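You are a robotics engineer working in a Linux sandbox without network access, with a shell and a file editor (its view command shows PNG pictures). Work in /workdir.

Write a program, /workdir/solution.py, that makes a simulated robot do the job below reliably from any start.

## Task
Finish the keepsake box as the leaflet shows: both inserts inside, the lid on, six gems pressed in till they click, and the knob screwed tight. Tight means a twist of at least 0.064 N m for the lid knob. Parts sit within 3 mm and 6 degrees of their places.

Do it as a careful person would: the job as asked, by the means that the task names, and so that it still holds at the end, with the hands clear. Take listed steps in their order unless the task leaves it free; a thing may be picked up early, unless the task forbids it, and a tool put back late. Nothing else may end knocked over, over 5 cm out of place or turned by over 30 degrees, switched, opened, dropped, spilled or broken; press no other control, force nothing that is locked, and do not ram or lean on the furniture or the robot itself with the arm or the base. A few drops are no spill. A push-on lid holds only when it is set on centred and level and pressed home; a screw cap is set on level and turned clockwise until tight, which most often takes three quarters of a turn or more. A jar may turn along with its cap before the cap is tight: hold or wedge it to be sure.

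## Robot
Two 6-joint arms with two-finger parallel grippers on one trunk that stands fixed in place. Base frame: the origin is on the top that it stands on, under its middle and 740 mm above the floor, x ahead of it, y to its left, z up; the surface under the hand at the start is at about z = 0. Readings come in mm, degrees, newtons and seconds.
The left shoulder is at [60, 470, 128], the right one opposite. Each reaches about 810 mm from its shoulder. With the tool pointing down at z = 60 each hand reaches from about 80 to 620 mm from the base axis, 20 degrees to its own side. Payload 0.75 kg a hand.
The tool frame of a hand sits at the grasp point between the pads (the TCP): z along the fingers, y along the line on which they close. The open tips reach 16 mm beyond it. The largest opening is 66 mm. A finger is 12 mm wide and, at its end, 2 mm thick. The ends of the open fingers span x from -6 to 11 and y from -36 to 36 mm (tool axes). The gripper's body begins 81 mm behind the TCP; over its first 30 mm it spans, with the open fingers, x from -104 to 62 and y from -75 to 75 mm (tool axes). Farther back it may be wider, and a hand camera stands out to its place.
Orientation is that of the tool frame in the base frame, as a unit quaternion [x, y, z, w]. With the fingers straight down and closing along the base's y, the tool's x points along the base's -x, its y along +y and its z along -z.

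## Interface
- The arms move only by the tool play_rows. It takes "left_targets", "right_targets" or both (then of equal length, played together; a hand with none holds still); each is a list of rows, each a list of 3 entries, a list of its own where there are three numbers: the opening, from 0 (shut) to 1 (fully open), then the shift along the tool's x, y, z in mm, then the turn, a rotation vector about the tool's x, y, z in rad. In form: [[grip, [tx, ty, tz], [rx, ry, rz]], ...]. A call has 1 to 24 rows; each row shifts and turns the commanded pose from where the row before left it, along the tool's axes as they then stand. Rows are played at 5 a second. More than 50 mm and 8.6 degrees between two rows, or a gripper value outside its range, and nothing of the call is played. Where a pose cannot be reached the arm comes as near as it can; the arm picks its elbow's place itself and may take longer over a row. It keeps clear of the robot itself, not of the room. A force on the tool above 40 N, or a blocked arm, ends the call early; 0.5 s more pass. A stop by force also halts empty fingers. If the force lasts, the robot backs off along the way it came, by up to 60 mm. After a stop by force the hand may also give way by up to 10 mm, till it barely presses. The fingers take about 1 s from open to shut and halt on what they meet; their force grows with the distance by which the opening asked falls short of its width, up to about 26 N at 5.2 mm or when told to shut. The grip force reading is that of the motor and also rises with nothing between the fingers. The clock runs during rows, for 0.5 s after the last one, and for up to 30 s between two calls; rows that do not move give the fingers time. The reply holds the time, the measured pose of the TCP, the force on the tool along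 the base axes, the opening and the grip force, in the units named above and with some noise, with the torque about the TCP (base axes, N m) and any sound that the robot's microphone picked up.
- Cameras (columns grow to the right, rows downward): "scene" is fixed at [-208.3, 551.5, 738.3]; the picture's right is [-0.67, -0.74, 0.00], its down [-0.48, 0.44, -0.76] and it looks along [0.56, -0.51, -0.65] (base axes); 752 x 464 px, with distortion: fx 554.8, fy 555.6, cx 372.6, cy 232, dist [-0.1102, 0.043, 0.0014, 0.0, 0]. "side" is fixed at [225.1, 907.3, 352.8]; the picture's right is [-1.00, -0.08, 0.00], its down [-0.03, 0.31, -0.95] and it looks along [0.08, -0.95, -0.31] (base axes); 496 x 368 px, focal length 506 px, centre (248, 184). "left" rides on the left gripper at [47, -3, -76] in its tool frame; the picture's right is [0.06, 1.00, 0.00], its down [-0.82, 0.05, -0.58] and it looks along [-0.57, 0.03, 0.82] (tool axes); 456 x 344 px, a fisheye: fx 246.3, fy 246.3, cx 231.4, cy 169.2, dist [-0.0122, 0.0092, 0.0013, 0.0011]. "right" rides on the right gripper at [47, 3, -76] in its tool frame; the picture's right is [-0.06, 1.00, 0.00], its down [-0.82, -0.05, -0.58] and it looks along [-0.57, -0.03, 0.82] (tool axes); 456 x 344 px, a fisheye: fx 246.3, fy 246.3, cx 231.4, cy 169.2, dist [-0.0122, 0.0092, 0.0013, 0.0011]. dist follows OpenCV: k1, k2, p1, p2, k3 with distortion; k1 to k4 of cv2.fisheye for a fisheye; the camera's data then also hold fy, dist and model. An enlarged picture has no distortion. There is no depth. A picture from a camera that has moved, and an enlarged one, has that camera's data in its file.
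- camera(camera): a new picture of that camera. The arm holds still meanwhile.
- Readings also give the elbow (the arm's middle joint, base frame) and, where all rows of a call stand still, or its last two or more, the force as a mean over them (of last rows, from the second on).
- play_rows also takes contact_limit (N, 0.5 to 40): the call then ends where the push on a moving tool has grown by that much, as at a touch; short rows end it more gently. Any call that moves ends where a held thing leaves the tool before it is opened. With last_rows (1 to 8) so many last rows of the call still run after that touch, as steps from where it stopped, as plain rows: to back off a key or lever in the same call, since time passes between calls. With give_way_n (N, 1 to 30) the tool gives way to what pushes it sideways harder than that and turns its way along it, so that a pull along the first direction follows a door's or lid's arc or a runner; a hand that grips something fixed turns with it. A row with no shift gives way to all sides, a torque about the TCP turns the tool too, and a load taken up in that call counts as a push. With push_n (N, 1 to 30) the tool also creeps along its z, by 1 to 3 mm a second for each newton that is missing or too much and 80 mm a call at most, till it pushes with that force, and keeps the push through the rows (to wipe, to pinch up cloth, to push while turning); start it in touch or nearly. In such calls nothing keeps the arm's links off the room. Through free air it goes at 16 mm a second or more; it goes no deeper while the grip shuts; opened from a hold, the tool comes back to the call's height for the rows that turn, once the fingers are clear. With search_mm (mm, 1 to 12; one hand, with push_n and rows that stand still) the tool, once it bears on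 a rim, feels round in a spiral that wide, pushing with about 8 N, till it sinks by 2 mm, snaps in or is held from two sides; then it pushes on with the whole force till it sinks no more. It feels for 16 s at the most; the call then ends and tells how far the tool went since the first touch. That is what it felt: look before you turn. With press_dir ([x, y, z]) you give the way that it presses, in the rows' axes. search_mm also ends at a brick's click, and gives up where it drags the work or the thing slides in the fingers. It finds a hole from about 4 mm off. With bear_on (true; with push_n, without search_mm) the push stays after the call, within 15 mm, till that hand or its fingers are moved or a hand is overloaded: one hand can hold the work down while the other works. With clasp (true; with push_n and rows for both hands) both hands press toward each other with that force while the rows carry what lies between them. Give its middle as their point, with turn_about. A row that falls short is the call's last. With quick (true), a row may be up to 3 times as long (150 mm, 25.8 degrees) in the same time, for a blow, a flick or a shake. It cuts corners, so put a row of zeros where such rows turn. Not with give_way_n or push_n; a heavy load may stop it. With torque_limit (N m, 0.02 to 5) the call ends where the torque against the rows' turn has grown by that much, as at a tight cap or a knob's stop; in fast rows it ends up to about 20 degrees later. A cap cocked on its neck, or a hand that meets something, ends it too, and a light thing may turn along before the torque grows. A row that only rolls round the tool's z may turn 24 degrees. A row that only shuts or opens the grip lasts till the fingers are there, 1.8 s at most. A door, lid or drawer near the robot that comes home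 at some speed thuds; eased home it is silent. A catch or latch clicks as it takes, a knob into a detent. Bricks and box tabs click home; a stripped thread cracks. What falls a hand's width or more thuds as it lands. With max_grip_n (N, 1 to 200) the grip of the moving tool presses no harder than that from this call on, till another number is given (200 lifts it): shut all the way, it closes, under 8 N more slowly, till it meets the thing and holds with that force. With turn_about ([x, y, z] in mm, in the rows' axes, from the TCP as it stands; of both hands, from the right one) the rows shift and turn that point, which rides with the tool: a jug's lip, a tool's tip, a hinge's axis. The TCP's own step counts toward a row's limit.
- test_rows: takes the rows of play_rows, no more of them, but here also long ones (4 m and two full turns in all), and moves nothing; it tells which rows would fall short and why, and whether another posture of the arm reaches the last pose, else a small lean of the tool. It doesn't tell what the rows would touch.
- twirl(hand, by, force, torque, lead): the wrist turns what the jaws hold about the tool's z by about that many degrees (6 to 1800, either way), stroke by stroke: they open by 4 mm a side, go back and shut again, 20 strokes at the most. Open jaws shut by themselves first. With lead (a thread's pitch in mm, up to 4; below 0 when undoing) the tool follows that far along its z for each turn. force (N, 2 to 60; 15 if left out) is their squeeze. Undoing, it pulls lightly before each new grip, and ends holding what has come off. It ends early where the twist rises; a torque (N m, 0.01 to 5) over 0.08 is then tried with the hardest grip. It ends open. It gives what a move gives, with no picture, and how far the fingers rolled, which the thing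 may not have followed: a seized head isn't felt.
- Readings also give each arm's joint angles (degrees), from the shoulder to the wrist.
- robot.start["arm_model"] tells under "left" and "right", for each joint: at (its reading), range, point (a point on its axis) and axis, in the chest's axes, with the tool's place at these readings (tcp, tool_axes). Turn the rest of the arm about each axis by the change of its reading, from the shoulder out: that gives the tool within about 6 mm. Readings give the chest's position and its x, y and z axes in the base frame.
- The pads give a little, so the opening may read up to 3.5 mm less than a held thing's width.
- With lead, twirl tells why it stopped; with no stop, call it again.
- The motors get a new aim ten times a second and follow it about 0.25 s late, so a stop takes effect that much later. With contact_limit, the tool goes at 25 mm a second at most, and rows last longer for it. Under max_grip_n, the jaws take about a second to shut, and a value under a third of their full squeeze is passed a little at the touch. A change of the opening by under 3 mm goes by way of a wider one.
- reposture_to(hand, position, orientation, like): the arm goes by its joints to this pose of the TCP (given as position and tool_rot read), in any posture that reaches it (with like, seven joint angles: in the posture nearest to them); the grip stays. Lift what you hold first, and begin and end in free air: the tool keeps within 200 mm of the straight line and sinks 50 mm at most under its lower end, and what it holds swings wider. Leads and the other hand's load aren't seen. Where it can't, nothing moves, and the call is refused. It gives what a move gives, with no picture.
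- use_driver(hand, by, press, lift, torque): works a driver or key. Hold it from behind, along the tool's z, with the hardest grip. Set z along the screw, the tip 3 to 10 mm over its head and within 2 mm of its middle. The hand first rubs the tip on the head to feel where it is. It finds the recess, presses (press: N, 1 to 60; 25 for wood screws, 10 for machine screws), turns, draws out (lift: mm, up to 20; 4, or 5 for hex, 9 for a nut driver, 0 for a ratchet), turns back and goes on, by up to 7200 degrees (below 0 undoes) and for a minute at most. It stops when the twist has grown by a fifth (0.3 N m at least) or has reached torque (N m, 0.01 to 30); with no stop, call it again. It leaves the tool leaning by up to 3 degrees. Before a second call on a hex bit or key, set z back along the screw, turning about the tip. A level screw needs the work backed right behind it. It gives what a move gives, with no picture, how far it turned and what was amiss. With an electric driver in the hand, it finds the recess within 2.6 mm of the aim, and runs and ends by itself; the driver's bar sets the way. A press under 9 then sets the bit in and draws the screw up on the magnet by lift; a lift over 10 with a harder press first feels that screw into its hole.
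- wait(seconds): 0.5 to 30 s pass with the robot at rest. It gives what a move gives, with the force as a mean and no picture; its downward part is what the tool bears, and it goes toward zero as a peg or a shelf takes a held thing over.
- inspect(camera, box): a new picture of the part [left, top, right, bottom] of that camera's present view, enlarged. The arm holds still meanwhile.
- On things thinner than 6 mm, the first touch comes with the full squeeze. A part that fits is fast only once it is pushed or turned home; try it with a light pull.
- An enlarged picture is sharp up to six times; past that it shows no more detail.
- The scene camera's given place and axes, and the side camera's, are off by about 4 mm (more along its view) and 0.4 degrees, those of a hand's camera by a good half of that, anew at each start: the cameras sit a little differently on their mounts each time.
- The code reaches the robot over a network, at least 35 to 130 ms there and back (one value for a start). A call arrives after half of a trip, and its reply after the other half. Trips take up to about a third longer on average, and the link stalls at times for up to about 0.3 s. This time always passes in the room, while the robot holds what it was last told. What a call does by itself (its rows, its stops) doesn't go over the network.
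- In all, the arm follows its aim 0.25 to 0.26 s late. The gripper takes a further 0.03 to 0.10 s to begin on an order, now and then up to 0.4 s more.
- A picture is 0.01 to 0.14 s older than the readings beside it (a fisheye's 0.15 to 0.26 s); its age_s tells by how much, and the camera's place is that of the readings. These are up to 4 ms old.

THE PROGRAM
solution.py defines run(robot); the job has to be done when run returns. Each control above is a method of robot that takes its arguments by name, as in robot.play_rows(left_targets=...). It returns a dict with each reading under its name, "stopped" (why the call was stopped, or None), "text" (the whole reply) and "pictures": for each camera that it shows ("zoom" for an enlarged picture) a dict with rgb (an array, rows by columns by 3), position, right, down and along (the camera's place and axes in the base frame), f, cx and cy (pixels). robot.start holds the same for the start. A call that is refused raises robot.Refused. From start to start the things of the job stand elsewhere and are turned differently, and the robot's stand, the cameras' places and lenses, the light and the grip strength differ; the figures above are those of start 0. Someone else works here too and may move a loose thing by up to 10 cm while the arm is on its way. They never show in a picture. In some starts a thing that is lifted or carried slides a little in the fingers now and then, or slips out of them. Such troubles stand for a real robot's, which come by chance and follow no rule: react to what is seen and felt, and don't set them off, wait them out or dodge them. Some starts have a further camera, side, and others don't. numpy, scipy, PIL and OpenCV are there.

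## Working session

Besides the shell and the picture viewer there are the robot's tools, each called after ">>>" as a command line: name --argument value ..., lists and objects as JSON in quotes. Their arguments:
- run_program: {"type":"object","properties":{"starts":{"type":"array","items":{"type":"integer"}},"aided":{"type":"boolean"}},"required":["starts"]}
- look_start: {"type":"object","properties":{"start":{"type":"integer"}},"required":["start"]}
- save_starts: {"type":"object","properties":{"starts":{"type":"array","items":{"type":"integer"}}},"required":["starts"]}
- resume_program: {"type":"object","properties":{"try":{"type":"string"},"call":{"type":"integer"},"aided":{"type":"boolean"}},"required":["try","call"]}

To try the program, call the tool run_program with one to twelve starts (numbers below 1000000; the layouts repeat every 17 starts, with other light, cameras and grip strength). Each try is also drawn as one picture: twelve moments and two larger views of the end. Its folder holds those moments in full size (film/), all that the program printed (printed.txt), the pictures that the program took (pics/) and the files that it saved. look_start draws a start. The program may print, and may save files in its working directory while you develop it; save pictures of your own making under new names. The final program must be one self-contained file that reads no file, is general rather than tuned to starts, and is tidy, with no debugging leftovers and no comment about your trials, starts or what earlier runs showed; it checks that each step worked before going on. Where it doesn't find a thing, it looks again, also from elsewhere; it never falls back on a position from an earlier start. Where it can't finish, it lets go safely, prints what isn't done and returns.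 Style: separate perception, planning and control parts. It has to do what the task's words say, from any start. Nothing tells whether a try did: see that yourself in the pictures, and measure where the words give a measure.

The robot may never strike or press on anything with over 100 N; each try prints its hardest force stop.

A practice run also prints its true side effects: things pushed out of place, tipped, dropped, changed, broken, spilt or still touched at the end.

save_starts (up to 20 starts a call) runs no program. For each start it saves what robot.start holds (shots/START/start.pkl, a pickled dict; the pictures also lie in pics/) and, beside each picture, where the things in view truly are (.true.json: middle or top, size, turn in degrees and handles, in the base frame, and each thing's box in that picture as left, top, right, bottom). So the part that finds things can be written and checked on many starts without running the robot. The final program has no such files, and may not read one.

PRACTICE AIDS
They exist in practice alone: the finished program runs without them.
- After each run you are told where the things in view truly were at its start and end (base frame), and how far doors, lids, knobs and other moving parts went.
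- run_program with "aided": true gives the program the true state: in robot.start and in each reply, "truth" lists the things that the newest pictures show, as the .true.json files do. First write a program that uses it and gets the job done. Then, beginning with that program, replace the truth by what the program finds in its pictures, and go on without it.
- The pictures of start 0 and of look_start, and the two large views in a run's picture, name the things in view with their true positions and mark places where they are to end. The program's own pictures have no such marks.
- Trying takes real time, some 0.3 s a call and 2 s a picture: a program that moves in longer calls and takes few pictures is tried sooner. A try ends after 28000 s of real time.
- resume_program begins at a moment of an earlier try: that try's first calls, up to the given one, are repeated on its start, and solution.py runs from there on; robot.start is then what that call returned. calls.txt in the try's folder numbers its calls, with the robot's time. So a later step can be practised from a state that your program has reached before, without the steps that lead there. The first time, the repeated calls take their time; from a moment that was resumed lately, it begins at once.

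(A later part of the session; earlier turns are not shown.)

```bash
cd /workdir; ls; ls src runs; cat src/a_geom.py src/b_kin.py
```

```text
dev.py
e1.py
e2.py
exp_head.py
mkexp.sh
mont.py
pics
runs
shots
solution.py
src
start0
t1.py
t10.py
t11.py
t12.py
t2.py
t3.py
t4.py
t5.py
t6.py
t7.py
t8.py
t9.py
v
runs:
002_start10
003_start11
003_start5
004_start0
005_start0
006_start12
007_start6

src:
a_geom.py
b_kin.py
d_view.py
e_parts.py
import cv2
import numpy as np
from scipy import ndimage
from scipy.spatial import ConvexHull
from scipy.spatial.transform import Rotation

# ======================================================================================
# Geometry: poses are 4x4 matrices, lengths are mm, angles are degrees unless said so
# ======================================================================================

UP = np.array([0.0, 0.0, 1.0])


def pose(rotation=np.eye(3), position=(0, 0, 0)):
    matrix = np.eye(4)
    matrix[:3, :3], matrix[:3, 3] = rotation, position
    return matrix


def shift(x, y, z):
    return pose(position=(x, y, z))


def turn(axis, degrees):
    i, j = {"x": (1, 2), "y": (2, 0), "z": (0, 1)}[axis]
    c, s = np.cos(np.radians(degrees)), np.sin(np.radians(degrees))
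    matrix = np.eye(4)
    matrix[i, i], matrix[i, j], matrix[j, i], matrix[j, j] = c, -s, s, c
    return matrix


def inverse(matrix):
    return pose(matrix[:3, :3].T, -matrix[:3, :3].T @ matrix[:3, 3])


def apply(matrix, points):
    return np.asarray(points, float) @ matrix[:3, :3].T + matrix[:3, 3]


def unit(vectors):
    return vectors / np.maximum(np.linalg.norm(vectors, axis=-1, keepdims=True), 1e-9)


def nudged(matrix, step):
    """The pose shifted by step[:3] and turned about its own origin by step[3:] (rad, outer axes)."""
    return pose(cv2.Rodrigues(np.array(step[3:], float))[0] @ matrix[:3, :3], matrix[:3, 3] + step[:3])


def difference(to, start):
    """The step with which nudged() takes start to the other pose."""
    spin = Rotation.from_matrix(to[:3, :3] @ start[:3, :3].T).as_rotvec()
    return np.r_[to[:3, 3] - start[:3, 3], spin]


def yaw_of(matrix):
    return np.degrees(np.arctan2(matrix[1, 0] - matrix[0, 1], matrix[0, 0] + matrix[1, 1]))


def tilt_of(matrix):
    return np.degrees(np.arccos(np.clip(matrix[2, 2], -1, 1)))


def wrapped(degrees, period=360.0):
    return (degrees + period / 2) % period - period / 2


class Kinematics:
    """One arm: waist, shoulder, elbow, forearm roll, wrist pitch and wrist roll."""

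    READINGS = [0, 1, 3, 4, 5, 6]

    def __init__(self, start, side):
        model = start["arm_model"][side]
        points = np.array(model["point"]) + np.array(start["chest position"])
        mirror = -1.0 if side == "left" else 1.0
        self.signs = np.array([mirror, 1, 1, mirror, 1, mirror])
        limits = np.array(model["range"])[self.READINGS] * self.signs[:, None]
        self.low, self.high = limits.min(axis=1), limits.max(axis=1)
        self.shoulder = np.array([points[1][0], points[1][1], points[1][2]])
        upper = points[3] - points[1]
        self.upper = np.linalg.norm(upper)
        self.crook = np.degrees(np.arccos(upper[2] / self.upper))
        heading = np.radians(mirror * model["at"][0])
        outward = upper[0] * np.cos(heading) + upper[1] * np.sin(heading)
        self.crook = np.degrees(np.arctan2(outward, upper[2])) - model["at"][1]
        self.fore = np.linalg.norm(points[5] - points[3])
        self.hand = np.linalg.norm(np.array(model["tcp"]) - np.array(model["point"][5]))

    def from_readings(self, angles):
        return np.array(angles)[self.READINGS] * self.signs

    def frames(self, q):
        """The frames at the waist, shoulder, elbow, forearm, wrist and TCP."""
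        waist = shift(*self.shoulder) @ turn("z", q[0])
        shoulder = waist @ turn("y", q[1] + self.crook - 90)
        elbow = shoulder @ shift(self.upper, 0, 0) @ turn("y", q[2] - self.crook)
        forearm = elbow @ shift(self.fore, 0, 0) @ turn("x", q[3])
        wrist = forearm @ turn("y", q[4])
        tool = wrist @ shift(self.hand, 0, 0) @ turn("y", 90) @ turn("z", q[5])
        return waist, shoulder, elbow, forearm, wrist, tool

    def tool(self, q):
        return self.frames(q)[-1]

    def jacobian(self, q):
        """Motion of the TCP (mm, rad) for one degree of each joint."""
        frames = self.frames(q)
        axes = np.array([frame[:3, k] for frame, k in zip(frames, (2, 1, 1, 0, 1, 2))])
        arms = frames[-1][:3, 3] - np.array([frame[:3, 3] for frame in frames])
        return np.radians(np.hstack([np.cross(axes, arms), axes])).T

    def solve(self, tool, near=None):
        """Joint angles for a tool pose (elbow up), or None if it is out of reach."""
        wrist = tool[:3, 3] - self.hand * tool[:3, 2] - self.shoulder
        span = np.linalg.norm(wrist)
        bend = (span ** 2 - self.upper ** 2 - self.fore ** 2) / (2 * self.upper * self.fore)
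        if abs(bend) >= 1:
            return None
        bend = np.arccos(bend)
        rise = np.arcsin(wrist[2] / span) + np.arctan2(self.fore * np.sin(bend),
                                                       self.upper + self.fore * np.cos(bend))
        q = np.zeros(6)
        q[:3] = np.degrees([np.arctan2(wrist[1], wrist[0]), np.pi / 2 - rise, bend]) + [0, -self.crook, self.crook]
        forearm = turn("z", q[0]) @ turn("y", q[1] + q[2] - 90)
        local = forearm[:3, :3].T @ tool[:3, :3] @ turn("y", -90)[:3, :3]
        q[3:] = np.degrees([np.arctan2(local[1, 0], -local[2, 0]), np.arccos(np.clip(local[0, 0], -1, 1)),
                            np.arctan2(local[0, 1], local[0, 2])])
        if near is not None:
            q[5] = near[5] + wrapped(q[5] - near[5])
        return q

    def room(self, q):
        """Degrees left to the nearest joint limit."""
        return min((q - self.low).min(), (self.high - q).min())
```

```bash
cd /workdir; cat src/d_view.py src/e_parts.py; cat dev.py exp_head.py mkexp.sh
```

```text
# ======================================================================================
# Perception: cameras, and fitting a part's outline to the edges in pictures
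# ======================================================================================

class View:
    """A picture together with its lens and the best known pose of its camera."""

    def __init__(self, picture, camera=None):
        self.rgb = picture["rgb"].astype(np.float32)
        self.size = np.array(self.rgb.shape[1::-1])
        self.camera = given_camera(picture) if camera is None else camera
        self.focal = np.array([picture["f"], picture.get("fy", picture["f"])])
        self.centre = np.array([picture["cx"], picture["cy"]]) - 0.5
        self.model, self.dist = picture.get("model"), np.array(picture.get("dist", [0.0] * 5), float)

    @property
    def eye(self):
        return self.camera[:3, 3]

    def pixels(self, points):
        local = apply(inverse(self.camera), np.atleast_2d(points))
        k = self.dist
        if self.model == "fisheye":
            radius = np.maximum(np.hypot(local[:, 0], local[:, 1]), 1e-9)
            angle = np.arctan2(radius, local[:, 2])
            flat = local[:, :2] * (angle * np.polyval([k[3], k[2], k[1], k[0], 1], angle ** 2) / radius)[:, None]
        else:
            flat = local[:, :2] / np.maximum(local[:, 2:], 1e-3)
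            if self.model:
                x, y = flat.T
                r2 = np.minimum(x * x + y * y, 3.0)
                flat = flat * np.polyval([k[4], k[1], k[0], 1], r2)[:, None] + np.c_[
                    2 * k[2] * x * y + k[3] * (r2 + 2 * x * x), k[2] * (r2 + 2 * y * y) + 2 * k[3] * x * y]
        return flat * self.focal + self.centre

    def rays(self, pixels):
        flat = ((np.atleast_2d(pixels) - self.centre) / self.focal).reshape(-1, 1, 2)
        if self.model == "fisheye":
            flat = cv2.fisheye.undistortPoints(flat, np.eye(3), self.dist[:4])
        elif self.model:
            flat = cv2.undistortPoints(flat, np.eye(3), self.dist)
        return unit(np.c_[flat.reshape(-1, 2), np.ones(len(flat))]) @ self.camera[:3, :3].T

    def on_level(self, pixels, height):
        """Where the rays through these pixels meet a level plane."""
        rays = self.rays(pixels)
        return self.eye + rays * ((height - self.eye[2]) / np.minimum(rays[:, 2], -1e-3))[:, None]

    def scale(self, point):
        """Pixels per mm at a point."""
        return self.focal[0] / np.linalg.norm(point - self.eye)

    def shows(self, pixels, margin=0):
        return ((pixels >= margin) & (pixels <= self.size - 1 - margin)).all(axis=-1)

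    def colours(self, pixels):
        pixels = pixels.astype(np.float32)
        return cv2.remap(self.rgb, pixels[..., 0], pixels[..., 1], cv2.INTER_LINEAR, borderMode=cv2.BORDER_REPLICATE)


def given_camera(picture):
    axes = np.column_stack([picture["right"], picture["down"], picture["along"]])
    return pose(Rotation.from_matrix(axes).as_matrix(), picture["position"])


class Solid:
    """A convex piece of a part or of the hand."""

    def __init__(self, vertices):
        hull = ConvexHull(vertices)
        self.vertices = np.asarray(vertices, float)[hull.vertices]
        self.planes = np.unique(hull.equations.round(5), axis=0)
        self.middle = self.vertices.mean(axis=0)

    def outline(self, eye, spacing):
        """Points on the silhouette seen from the eye, with its direction (clockwise in a picture)."""
        along = unit(self.middle - eye)
        right = unit(np.cross(along, np.eye(3)[np.argmin(np.abs(along))]))
        local = (self.vertices - eye) @ np.c_[right, np.cross(along, right), along]
        flat = local[:, :2] / np.maximum(local[:, 2:], 1.0) * np.linalg.norm(self.middle - eye)
        order = cv2.convexHull(flat.astype(np.float32), returnPoints=False).ravel()
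        return along_polygon(self.vertices[order], flat[order], spacing)

    def crossed(self, eye, points, grow=0.0, beyond=False):
        """Whether the sight line to each point (or on past it) passes through this solid."""
        room = -(self.planes[:, :3] @ eye + self.planes[:, 3] - grow)
        rate = (points - eye) @ self.planes[:, :3].T
        meets = room / np.where(np.abs(rate) < 1e-9, 1e-9, rate)
        enter = np.where(rate < 0, meets, 0).max(axis=1)
        leave = np.where(rate >= 0, meets, np.inf).min(axis=1)
        return enter < (leave if beyond else np.minimum(leave, 1.0))


def along_polygon(corners, flat, spacing):
    sides = np.roll(corners, -1, axis=0) - corners
    lengths = np.maximum(np.linalg.norm(np.roll(flat, -1, axis=0) - flat, axis=1), 1e-9)
    ends = np.cumsum(lengths)
    count = max(int(ends[-1] / spacing), 12)
    marks = (np.arange(count) + 0.5) * ends[-1] / count
    side = np.searchsorted(ends, marks)
    share = 1 - (ends[side] - marks) / lengths[side]
    return corners[side] + sides[side] * share[:, None], unit(sides[side])


def block(x, y, z):
    """A cuboid from its ranges along the three axes."""
    return Solid(np.array([(a, b, c) for a in x for b in y for c in z], float))


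def tint(rgb, weights):
    """How strongly colours lean the way of the weights; it hardly changes with the light."""
    return np.log(rgb + 12.0) @ np.asarray(weights, np.float32)


def find_edges(view, pixels, normals, reach, weights):
    """Along each normal, the offset at which the tint falls most clearly, and by how much it falls."""
    steps = np.arange(-reach - 4, reach + 5, dtype=float)
    lines = pixels[:, None] + steps[None, :, None] * normals[:, None]
    sideways = normals[:, None, ::-1] * [1, -1]
    colours = sum(view.colours(lines + k * sideways) for k in (-1.0, 0.0, 1.0)) / 3
    level = tint(colours, weights)
    fall = (level[:, 1:-7] + level[:, 2:-6] + level[:, 3:-5] - level[:, 5:-3] - level[:, 6:-2] - level[:, 7:-1]) / 3
    best = np.argmax(fall * np.exp(-0.5 * (steps[4:-4] / (1.2 * reach)) ** 2), axis=1)
    rows = np.arange(len(pixels))
    window = colours[rows[:, None], best[:, None] + np.arange(1, 8)]
    contrast = window[:, 0] - window[:, -1]
    share = ((window - window[:, -1:]) * contrast[:, None]).sum(-1) / ((contrast ** 2).sum(-1, keepdims=True) + 1.0)
    return steps[4:-4][best] - 3.5 + np.clip(share, 0, 1).sum(axis=1), fall[rows, best]


def edge_equations(view, shape, place, reach, screens):
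    """For the visible outline of a shape: pixel offsets to the edges, their slopes by pose, and their clarity."""
    eye = apply(inverse(place), view.eye)
    scale = view.scale(place[:3, 3])
    offsets, slopes, clarity = [np.zeros(0)], [np.zeros((0, 6))], [np.zeros(0)]
    for points, directions, weights in shape.contours(eye, max(3.0 / scale, shape.spacing)):
        points, directions = apply(place, points), directions @ place[:3, :3].T
        keep = view.shows(view.pixels(points), 3)
        for solid, where in screens:
            back = inverse(where)
            keep &= ~solid.crossed(apply(back, view.eye), apply(back, points), grow=0.6)
        if not keep.any():
            continue
        points, directions = points[keep], directions[keep]
        pixels = view.pixels(points)
        motion = np.stack([view.pixels(points + 0.01 * axis) - pixels for axis in np.eye(3)], axis=2) / 0.01
        normals = unit(np.einsum("nij,nj->ni", motion, directions))[:, ::-1] * [1, -1]
        offset, fall = find_edges(view, pixels, normals, reach, weights)
        slope = np.einsum("ni,nij->nj", normals, motion)
        offsets.append(offset)
        slopes.append(np.hstack([slope, np.cross(points - place[:3, 3], slope)]))
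        clarity.append(np.clip((fall - 0.04) / 0.10, 0, 1))
    return np.concatenate(offsets), np.concatenate(slopes), np.concatenate(clarity)


class Fit:
    """A pose, the share of the outline that lies on edges there, and how well the pictures fix it."""

    def __init__(self, place, support, count, information):
        self.place, self.support, self.count, self.information = place, support, count, information


def fit_outline(views, shape, guess, spread, search, screens=(), prior=None):
    """Moves a shape till its outline lies on the edges in the views.

    spread: how far (mm) and by how much (degrees) it may plausibly differ from the prior pose, by
    base axis, or a 6x6 information matrix; search: how far (mm) to look for edges at first.
    """
    prior = guess if prior is None else prior
    stiffness = np.asarray(spread, float)
    if stiffness.ndim == 1:
        stiffness = np.diag(1 / np.r_[stiffness[:3], np.radians(stiffness[3:])] ** 2)
    place, settled = guess, 0
    while settled < 3:
        information, pull, support, count = np.zeros((6, 6)), np.zeros(6), 0.0, 0
        sets = []
        for view in views:
            reach = int(np.clip(search * view.scale(place[:3, 3]), 3, 60))
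            sets.append((reach, *edge_equations(view, shape, place, reach, screens)))
        reach = np.concatenate([np.full(len(s[1]), s[0]) for s in sets])
        offset, slope, clarity = (np.concatenate([s[k] for s in sets]) for k in (1, 2, 3))
        settled += all(s[0] <= 3 for s in sets)
        step, drift = np.zeros(6), difference(prior, place)
        for width in (0.6, 0.4, 0.3, 0.2):
            tolerance = np.maximum(width * reach, 0.9)
            weight = clarity / (1 + ((offset - slope @ step) / tolerance) ** 2) ** 2 / (3 * tolerance ** 2)
            information = (slope * weight[:, None]).T @ slope
            step = np.linalg.solve(information + stiffness, slope.T @ (weight * offset) + stiffness @ drift)
        place = nudged(place, step)
        search *= 0.65
    support = (clarity * np.exp(-0.5 * ((offset - slope @ step) / 1.3) ** 2)).sum()
    return Fit(place, support / max(len(offset), 1), len(offset), information)


# ======================================================================================
# Perception: the parts. Each has its origin in the middle of its foot, x along its length
# ======================================================================================

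BROWN, DARK, CREAM = (0.5, -0.4, -0.7), (-0.1, -0.2, -0.3), (-0.5, 0.9, 0.2)
GOLD, PINK, TEAL, PURPLE = (0.4, 0.3, -0.7), (0.7, -1.0, 0.3), (-0.7, 0.4, 0.3), (0.1, -0.9, 0.7)


class Shape:
    """A part as a union of convex solids of one colour."""

    def __init__(self, solids, colour, spacing=0.0):
        self.solids, self.colour, self.spacing = solids, colour, spacing
        self.vertices = np.vstack([solid.vertices for solid in solids])

    def contours(self, eye, spacing):
        points, directions = [], []
        for solid in self.solids:
            rim, along = solid.outline(eye, spacing)
            free = np.ones(len(rim), bool)
            for other in self.solids:
                if other is not solid:
                    free &= ~other.crossed(eye, rim, grow=-0.05, beyond=True)
            points.append(rim[free])
            directions.append(along[free])
        return [(np.vstack(points), np.vstack(directions), self.colour)]


def flat_outline(corners, height, spacing, eye):
    """Points round a level polygon (corners anticlockwise from above), clockwise in a picture."""
    corners = np.asarray(corners, float)[::-1]
    return along_polygon(np.c_[corners, np.full(len(corners), height)], corners, spacing)


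def rectangle(x, y):
    return [(x[0], y[0]), (x[1], y[0]), (x[1], y[1]), (x[0], y[1])]


class Tray(Shape):
    """A cuboid that is open on top, where its inside looks darker than its rim."""

    def __init__(self, size, wall, colour):
        x, y = size[0] / 2, size[1] / 2
        super().__init__([block((-x, x), (-y, y), (0, size[2]))], colour, 2.0)
        self.mouth, self.height = rectangle((wall - x, x - wall), (wall - y, y - wall)), size[2]

    def contours(self, eye, spacing):
        return super().contours(eye, spacing) + [(*flat_outline(self.mouth, self.height, spacing, eye), DARK)]


def ellipse(x, y, count=32):
    angles = np.arange(count) * 2 * np.pi / count
    return np.c_[x * np.cos(angles), y * np.sin(angles)]


def octagon(half, cut):
    near = half - cut
    return np.array([(half, -near), (half, near), (near, half), (-near, half),
                     (-half, near), (-half, -near), (-near, -half), (near, -half)])


def stack(*levels):
    """The convex solid round level outlines, each given with its height."""
    return Solid(np.vstack([np.c_[corners, np.full(len(corners), z)] for corners, z in levels]))


def inside(corners, points):
    sides = np.roll(corners, -1, axis=0) - corners
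    reach = points[:, None] - corners
    return (sides[:, 0] * reach[..., 1] - sides[:, 1] * reach[..., 0] >= 0).all(axis=1)


class Bezel(Shape):
    """A gold ring on the lid with a chamfered mouth; grown(d) is its outline, d mm outside the bore."""

    def __init__(self, grown, at, foot, height, wall, chamfer):
        top = foot + height
        super().__init__([stack((grown(wall) + at, foot), (grown(wall) + at, top))], GOLD)
        self.bore = [(grown(0) + at, foot), (grown(0) + at, top - chamfer), (grown(chamfer) + at, top)]

    def contours(self, eye, spacing):
        points, directions = [], []
        for corners, z in self.bore:
            rim, along = flat_outline(corners, z, spacing, eye)
            seen = np.ones(len(rim), bool)
            for other, level in self.bore:
                if level != z:
                    seen &= inside(other, (eye + (rim - eye) * (level - eye[2]) / (z - eye[2]))[:, :2])
            points.append(rim[seen])
            directions.append(along[seen])
        return super().contours(eye, spacing) + [(np.vstack(points), np.vstack(directions), -np.array(GOLD))]


class Group:
    """Shapes that belong together; each may hide the outline of the others."""

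    def __init__(self, base, fittings, spacing):
        self.base, self.fittings, self.spacing = base, fittings, spacing
        self.solids = [solid for shape in [base] + fittings for solid in shape.solids]
        self.vertices = np.vstack([solid.vertices for solid in self.solids])

    def contours(self, eye, spacing):
        result = []
        for shape in [self.base] + self.fittings:
            for points, directions, colour in shape.contours(eye, max(spacing, shape.spacing)):
                free = np.ones(len(points), bool)
                for other in self.fittings:
                    if other is not shape:
                        free &= ~other.solids[0].crossed(eye, points, grow=0.5, beyond=True)
                result.append((points[free], directions[free], colour))
        return result


BOX = Tray((210, 58, 40), 5.0, BROWN)
import glob,sys,pickle,json,os
for _f in sorted(glob.glob('/workdir/src/[a-y]_*.py')):
    exec(compile(open(_f).read(),_f,'exec'),globals())
np.set_printoptions(precision=2,suppress=True,linewidth=170)
def start(s): return pickle.load(open(f'/workdir/shots/{s}/start.pkl','rb'))
def readpose(r,s): return pose(Rotation.from_quat(r[s+'_tool_rot']).as_matrix(),r[s+'_position'])
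from mont import mont
def draw(view,shape,place,im=None,col=(0,255,0),screens=(),up=1):
    if im is None:
        im=np.ascontiguousarray(view.rgb[:,:,::-1].astype(np.uint8))
        if up!=1: im=cv2.resize(im,None,fx=up,fy=up,interpolation=cv2.INTER_CUBIC)
    eye=apply(inverse(place),view.eye)
    for pts,d,w in shape.contours(eye,5/view.scale(place[:3,3])/up):
        if not len(pts): continue
        P=apply(place,pts);keep=np.ones(len(P),bool)
        for s,wh in screens: keep&=~s.crossed(apply(inverse(wh),view.eye),apply(inverse(wh),P),grow=0.6)
        for u,v in (view.pixels(P)[keep]+0.5)*up-0.5:
            if 0<=u<im.shape[1]-1 and 0<=v<im.shape[0]-1: im[int(round(v)),int(round(u))]=col
    return im
import pickle
LOG=[]
class XArm:
    def __init__(s,robot,side):
        s.robot=robot;s.side=side;s.k=Kinematics(robot.start,side);s.read(robot.start);s.cq=s.q.copy();s.grip=1.0
        s.M=inverse(s.T)@given_camera(robot.start['pictures'][side]);s.v0=View(robot.start['pictures'][side])
    def read(s,r):
        s.T=pose(Rotation.from_quat(r[s.side+'_tool_rot']).as_matrix(),r[s.side+'_position']);s.last=r
        s.q=s.k.solve(s.T,near=s.k.from_readings(r[s.side+'_joint angles']))
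    def play(s,qs,tag='',**kw):
        rows=[];T=s.k.tool(s.cq)
        for q in qs:
            N=s.k.tool(q);d=inverse(T)@N;T=N
            rows.append([s.grip,[float(x) for x in d[:3,3]],[float(x) for x in Rotation.from_matrix(d[:3,:3]).as_rotvec()]])
        for i in range(0,len(rows),24):
            r=s.robot.play_rows(**{s.side+'_targets':rows[i:i+24]},**kw)
            if r['stopped']: break
        s.cq=np.array(qs[-1]);s.read(r)
        LOG.append(dict(tag=tag,side=s.side,cq=s.cq,q=s.q,r={k:v for k,v in r.items() if k!='pictures'}))
        if r['stopped']: s.cq=s.q.copy()
        return r
    def path(s,T,step=30):
        q1=s.k.solve(T)
        assert q1 is not None and s.k.room(q1)>0,(T,q1)
        T0=s.k.tool(s.cq)
        n=max(1,int(np.ceil(np.linalg.norm(T[:3,3]-T0[:3,3])/step)),int(np.ceil((np.abs(q1-s.cq)[[0,3,4,5]].sum())/7)))
        qs=[]
        for t in np.arange(1,n+1)/n:
            ql=s.cq+t*(q1-s.cq);W=s.k.tool(ql);W[:3,3]=T0[:3,3]+t*(T[:3,3]-T0[:3,3])
            q=s.k.solve(W,near=ql);qs.append(ql if q is None else q)
        return qs
    def goto(s,T,still=0,tag='m',**kw):
        qs=s.path(T);return s.play(qs+qs[-1:]*still,tag,**kw)
    def pic(s,tag,box=None,cam=None):
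        cam=cam or s.side
        r=s.robot.camera(camera=cam) if box is None else s.robot.inspect(camera=cam,box=[int(x) for x in box])
        LOG.append(dict(tag=tag,side=s.side,cq=s.cq,r=r,pic=True,last={k:v for k,v in s.last.items() if k!='pictures'}))
        return r
    def zoom(s,X,tag,pad=20,cam=None):
        if cam is None: s.v0.camera=s.T@s.M;v=s.v0
        else: v=View(s.robot.start['pictures'][cam])
        uv=v.pixels(X)
        b=[*np.clip(uv.min(0)-pad,0,v.size-10),*np.clip(uv.max(0)+pad,10,v.size)]
        return s.pic(tag,b,cam)
def down(p,yaw=0,tilt=0,roll=0):
    return shift(*p)@turn('z',yaw)@turn('y',180+tilt)@turn('x',roll)
def corners(t):
    c=np.array(t['centre']);s=np.array(t['size'])/2
    return np.array([c+turn('z',t['yaw'])[:3,:3]@(s*[a,b,d]) for a in(-1,1) for b in (-1,1) for d in (-1,1)])
def truth(r):
    T={}
    for t in r['truth']: T.setdefault(t['name'],[]).append(t)
    return T
def run(robot):
    try: main(robot)
    finally: pickle.dump(LOG,open('log.pkl','wb'))
#!/bin/bash
cat /workdir/src/[a-e]_*.py /workdir/exp_head.py $1 > /workdir/solution.py
```

```bash
cd /workdir; cat t5.py; echo ------; cat t6.py; echo -----; cat t10.py; echo; echo ----; cat e2.py; ls start0/pics shots/0 shots/0/pics
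```

```text
from dev import *
L=pickle.load(open('runs/006_start12/log.pkl','rb'))
def lid(p):
    top=14
    b=p['bev']
    slab=Shape([stack((rectangle((b-105,105-b),(b-29,29-b)),top),(rectangle((-105,105),(-29,29)),top-b),(rectangle((-105,105),(-29,29)),top-p['slab']+b),(rectangle((b-105,105-b),(b-29,29-b)),top-p['slab']))],CREAM,2.5)
    F=[]
    for s in (-1,1):
        for g,x in ((lambda d:ellipse(p['oa']+d,p['ob']+d),p['x1']),(lambda d:octagon(p['sq']+d,p['cut']+0.586*d),p['x2']),(lambda d:ellipse(p['r']+d,p['r']+d),p['x3'])):
            F.append(Bezel(g,np.array([s*x,0]),top,p['h'],p['wall'],p['ch']))
    return Group(slab,F,1.0)
def refine(make,p,views,places,spread,keys,rounds=3,h=0.1):
    # Gauss-Newton on shape parameters with poses eliminated
    for it in range(rounds):
        sh=make(p)
        fits=[fit_outline([v],sh,T,spread,1.0) for v,T in zip(views,places)];places[:]=[f.place for f in fits]
        def cost(pp):
            sh=make(pp);c=0
            for v,T in zip(views,places):
                o,s,cl=edge_equations(v,sh,T,3,())
                w=cl/(1+(o/1.2)**2)
                st=np.linalg.solve((s*w[:,None]).T@s+np.diag(1/np.r_[spread[:3],np.radians(spread[3:])]**2),s.T@(w*o))
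                c+=(cl*np.exp(-.5*((o-s@st)/0.9)**2)).sum()/len(o)
            return -c/len(views)
        c0=cost(p)
        for k in keys:
            a,b=cost({**p,k:p[k]-2*h}),cost({**p,k:p[k]+2*h})
            cur=a+b-2*c0
            d=np.clip(-2*h*(b-a)/2/cur if cur>0 else np.sign(a-b)*3*h,-4*h,4*h)
            c1=cost({**p,k:p[k]+d})
            if c1<c0: p[k]+=d;c0=c1
        print('%.3f'%c0,{k:round(float(v),2) for k,v in p.items()},np.array([f.support for f in fits]))
    return p
if __name__=='__main__':
    p=dict(bev=1.2,slab=8.5,oa=8.45,ob=14,sq=8.4,cut=2.4,r=8,x1=36.,x2=62.3,x3=88.,h=3.7,wall=1.9,ch=1.2)
    views=[View(e['r']['pictures']['zoom']) for e in L if e.get('pic') and e['tag']=='lid']
    G=shift(400,263,8)@turn('z',92);places=[]
    for v in views:
        fs=[fit_outline([v],lid(p),shift(a,b,0)@G,[10,10,5,3,3,3],7,prior=G) for a in(-8,0,8) for b in (-8,0,8)]
        places.append(max(fs,key=lambda f:f.support).place)
    p=refine(lid,p,views,places,np.array([10,10,10,4,4,4.]),list(p),6)
    mont([draw(views[i],lid(p),places[i],up=2,col=(255,0,0))[200:650,100:900] for i in (3,4,6,7)],'v/a.png',2,700)
    pickle.dump(places,open('v/lidplaces.pkl','wb'))
------
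from dev import *
from t5 import refine
L6=pickle.load(open('runs/006_start12/log.pkl','rb'));L5=pickle.load(open('runs/005_start0/log.pkl','rb'))
def V(L,tag): return [View(e['r']['pictures']['zoom']) for e in L if e.get('pic') and e['tag']==tag]
def dome(a,b,p):
    lv=[(ellipse(a-p['c'],b-p['c']),0),(ellipse(a,b),p['c'])]
    for t in np.radians([0,20,40,60,80]): lv.append((ellipse(a*np.cos(t)**p['e'],b*np.cos(t)**p['e']),p['w']+(p['h']-p['w'])*np.sin(t)))
    return stack(*lv)
M={'oval gem':(lambda p:Shape([dome(p['a'],p['b'],p)],PINK),dict(a=8,b=13.5,w=8,h=13,c=0.5,e=1.),(409,-84,8,-85)),
'round gem':(lambda p:Shape([dome(p['a'],p['a'],p)],PURPLE),dict(a=7.5,w=8,h=13,c=0.5,e=1.),(173,-201,8,38)),
'square gem':(lambda p:Shape([stack((octagon(p['a'],p['cut']),0),(octagon(p['a'],p['cut']),p['w']),(octagon(p['t'],p['tc']),p['h']))],TEAL),dict(a=8,cut=2.3,w=8,h=13,t=5,tc=1.4),(271,-194,8,61)),
'lid knob':(lambda p:Shape([stack((ellipse(p['r0'],p['r0']),p['z0']),(ellipse(p['r'],p['r']),p['z1']),(ellipse(p['r'],p['r']),p['z2']),(ellipse(p['r3'],p['r3']),29)),stack((ellipse(p['f'],p['f']),0),(ellipse(p['n'],p['n']),p['z0']))],GOLD),dict(r0=7,z0=12.5,r=11.7,z1=17,z2=25,r3=9,f=7.7,n=5.5),(397,-133,8,0)),
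'ring insert':(lambda p:Shape([stack((rectangle((-48,48),(-23,23)),0),(rectangle((-48,48),(-23,23)),p['h']),(rectangle((p['i']-48,48-p['i']),(p['j']-23,23-p['j'])),p['w']),(rectangle((p['k']-48,48-p['k']),(p['k']-23,23-p['k'])),24))],PINK,1.5),dict(h=10,i=1,j=1,w=20,k=4),(167,309,8,57)),
'earring insert':(lambda p:Tray((96,46,22),p['w'],TEAL),dict(w=2.5),(230,-280,7,-10))}
ims=[]
for n,(mk,p,g) in M.items():
    views=V(L6,n);G=shift(*g[:3])@turn('z',g[3]);places=[]
    sp=np.array([10,10,2,1.5,1.5,8.]) if 'insert' not in n else np.array([10,10,5,8,8,5.])
    for v in views:
        fs=[fit_outline([v],mk(p),shift(a,b,0)@G,sp,5,prior=G) for a in(-8,0,8) for b in (-8,0,8)]
        places.append(max(fs,key=lambda f:f.support).place)
    print(n,[ (T[:3,3].round(1),round(tilt_of(T))) for T in places])
    p=refine(mk,p,views,places,sp,[k for k in p if k not in 'ab' and k!='h' or n=='ring insert'],2,h=0.15 if n!='lid knob' else .3)
    ims+=[draw(views[i],mk(p),places[i],col=(255,255,0)) for i in (1,2)]
    if 'insert' not in n: ims[-2:]=[cv2.resize(i[70:430,50:410],(456,456)) for i in ims[-2:]]
mont(ims,'v/a.png',4,350)
-----
from dev import *
L=pickle.load(open('runs/006_start12/log.pkl','rb'))
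def Mnom(side):
    s=1 if side=='left' else -1
    return pose(Rotation.from_matrix(np.array([[s*0.06,0.9982,0],[-0.8166,s*0.0492,-0.5751],[-0.574,s*0.0343,0.8181]]).T).as_matrix(),[47,-s*2.8,-75.6])
class Tips(Shape):
    def __init__(s,p,w):
        so=[]
        for sg in(1,-1):
            V=np.array([(p['x0'],0,16),(p['x1'],0,16),(p['x0'],p['t'],16),(p['x1'],p['t'],16),(p['xa'],p['ya'],-14),(p['xc'],p['ya'],-14),(p['xb'],p['yb'],-14),(p['xa'],p['yb'],-14)])
            V[:,1]=sg*(V[:,1]+w/2+p['g']);so.append(Solid(V))
        super().__init__(so,DARK)
    def contours(s,eye,spacing):
        return [(a[a[:,2]>-5],b[a[:,2]>-5],c) for a,b,c in super().contours(eye,spacing*0.5)]
p=dict(x0=-5,x1=5,t=1.3,xa=-15.4,ya=3,xc=15,xb=15,yb=11,g=0.)
sets=[]
for side in('right','right'):
    sets.append([(View(e['r']['pictures']['zoom'],Mnom(side)),e['last'][side+'_grip_width']) for e in L if e.get('pic') and e['tag']=='grip' and e['side']==side])
# read corner pixels for an initial guess
from scipy.optimize import least_squares
def contour(v):
    g=v.rgb.mean(2);m=(g<np.percentile(g,20)*0.5+np.percentile(g,80)*0.5-12).astype(np.uint8)
    return m
pts={'A':[],'B':[]}
obs=[(1,50,(97,633),(107,680),(372,617),(367,665)),(3,16,(645,627),(650,675),(733,621),(734,670))]
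v=sets[1][1][0]
for name,i,j in(('A',2,4),('B',3,5)):
    l,r=np.array(obs[0][i])-[0,456],np.array(obs[0][j])-[0,456]
    a,b=v.rays(l*1.0)[0],v.rays(r*1.0)[0]
    t=np.linalg.lstsq(np.c_[b,-a],[0,50,0],rcond=None)[0];print(name,v.eye+a*t[1],v.eye+b*t[0])
def cost(pp,offs,reach=3):
    c=0;new=[]
    for S,off in zip(sets,offs):
        E=[edge_equations(v,Tips(pp,w),shift(*off),reach,()) for v,w in S]
        o,s,cl=(np.concatenate([e[k] for e in E]) for k in range(3));s=s[:,:3]
        w=cl/(1+(o/(0.4*reach))**2);st=np.linalg.solve((s*w[:,None]).T@s+np.eye(3),s.T@(w*o))
        c+=(cl*np.exp(-.5*((o-s@st)/(0.3*reach))**2)).sum()/len(o);new.append(off+st)
    return -c/2,new
offs=[np.array([1.65,.67,-.4])]*2
for reach,h in ((12,.6),(12,.6),(6,.3),(6,.3),(6,.3),(3,.15),(3,.15),(3,.1),(3,.1)):
    for i in range(2): c0,offs=cost(p,offs,reach)
    for k in p:
        if k in('x0',): continue
        for sg in(1,-1):
            while True:
                c1=cost({**p,k:p[k]+sg*h},offs,reach)[0]
                if c1<c0-1e-4: c0=c1;p[k]+=sg*h
                else: break
print(c0,{k:round(x,2) for k,x in p.items()},offs)
mont([draw(sets[a][b][0],Tips(p,sets[a][b][1]),shift(*offs[a]))[130:330] for a,b in((0,1),(0,3),(0,4),(1,1),(1,3),(1,4))],'v/a.png',3,456)

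----
def main(robot):
    L=XArm(robot,'left');R=XArm(robot,'right')
    rng=np.random.default_rng(0)
    D=np.array([0.4,0.6,-0.6,0.35,0.35,0.5])
    for A,p in((L,[330,60,100]),(R,[300,-150,100])):
      A.goto(down(p),still=2);q0=A.cq.copy()
      for name,amp in (('a',np.linspace(3,0,11)),('b',np.linspace(3,0.6,22)),('c',np.linspace(2,0.6,22)),('d',np.linspace(4,0.6,22)),('e',np.linspace(2.5,0.8,14))):
        for i in range(7):
            q=A.k.solve(down(p+rng.uniform(-4,4,3)))
            A.play([q+D*a*(-1)**n for n,a in enumerate(amp)]+[q,q],tag=name)
      A.goto(down([280,np.sign(p[1])*300,200]))
shots/0:
pics
start.pkl

shots/0/pics:
000_left.json
000_left.png
000_left.true.json
000_right.json
000_right.png
000_right.true.json
000_scene.json
000_scene.png
000_scene.true.json
000_side.json
000_side.png
000_side.true.json

start0/pics:
000_left.json
000_left.png
000_right.json
000_right.png
000_scene.json
000_scene.png
000_side.json
000_side.png
```

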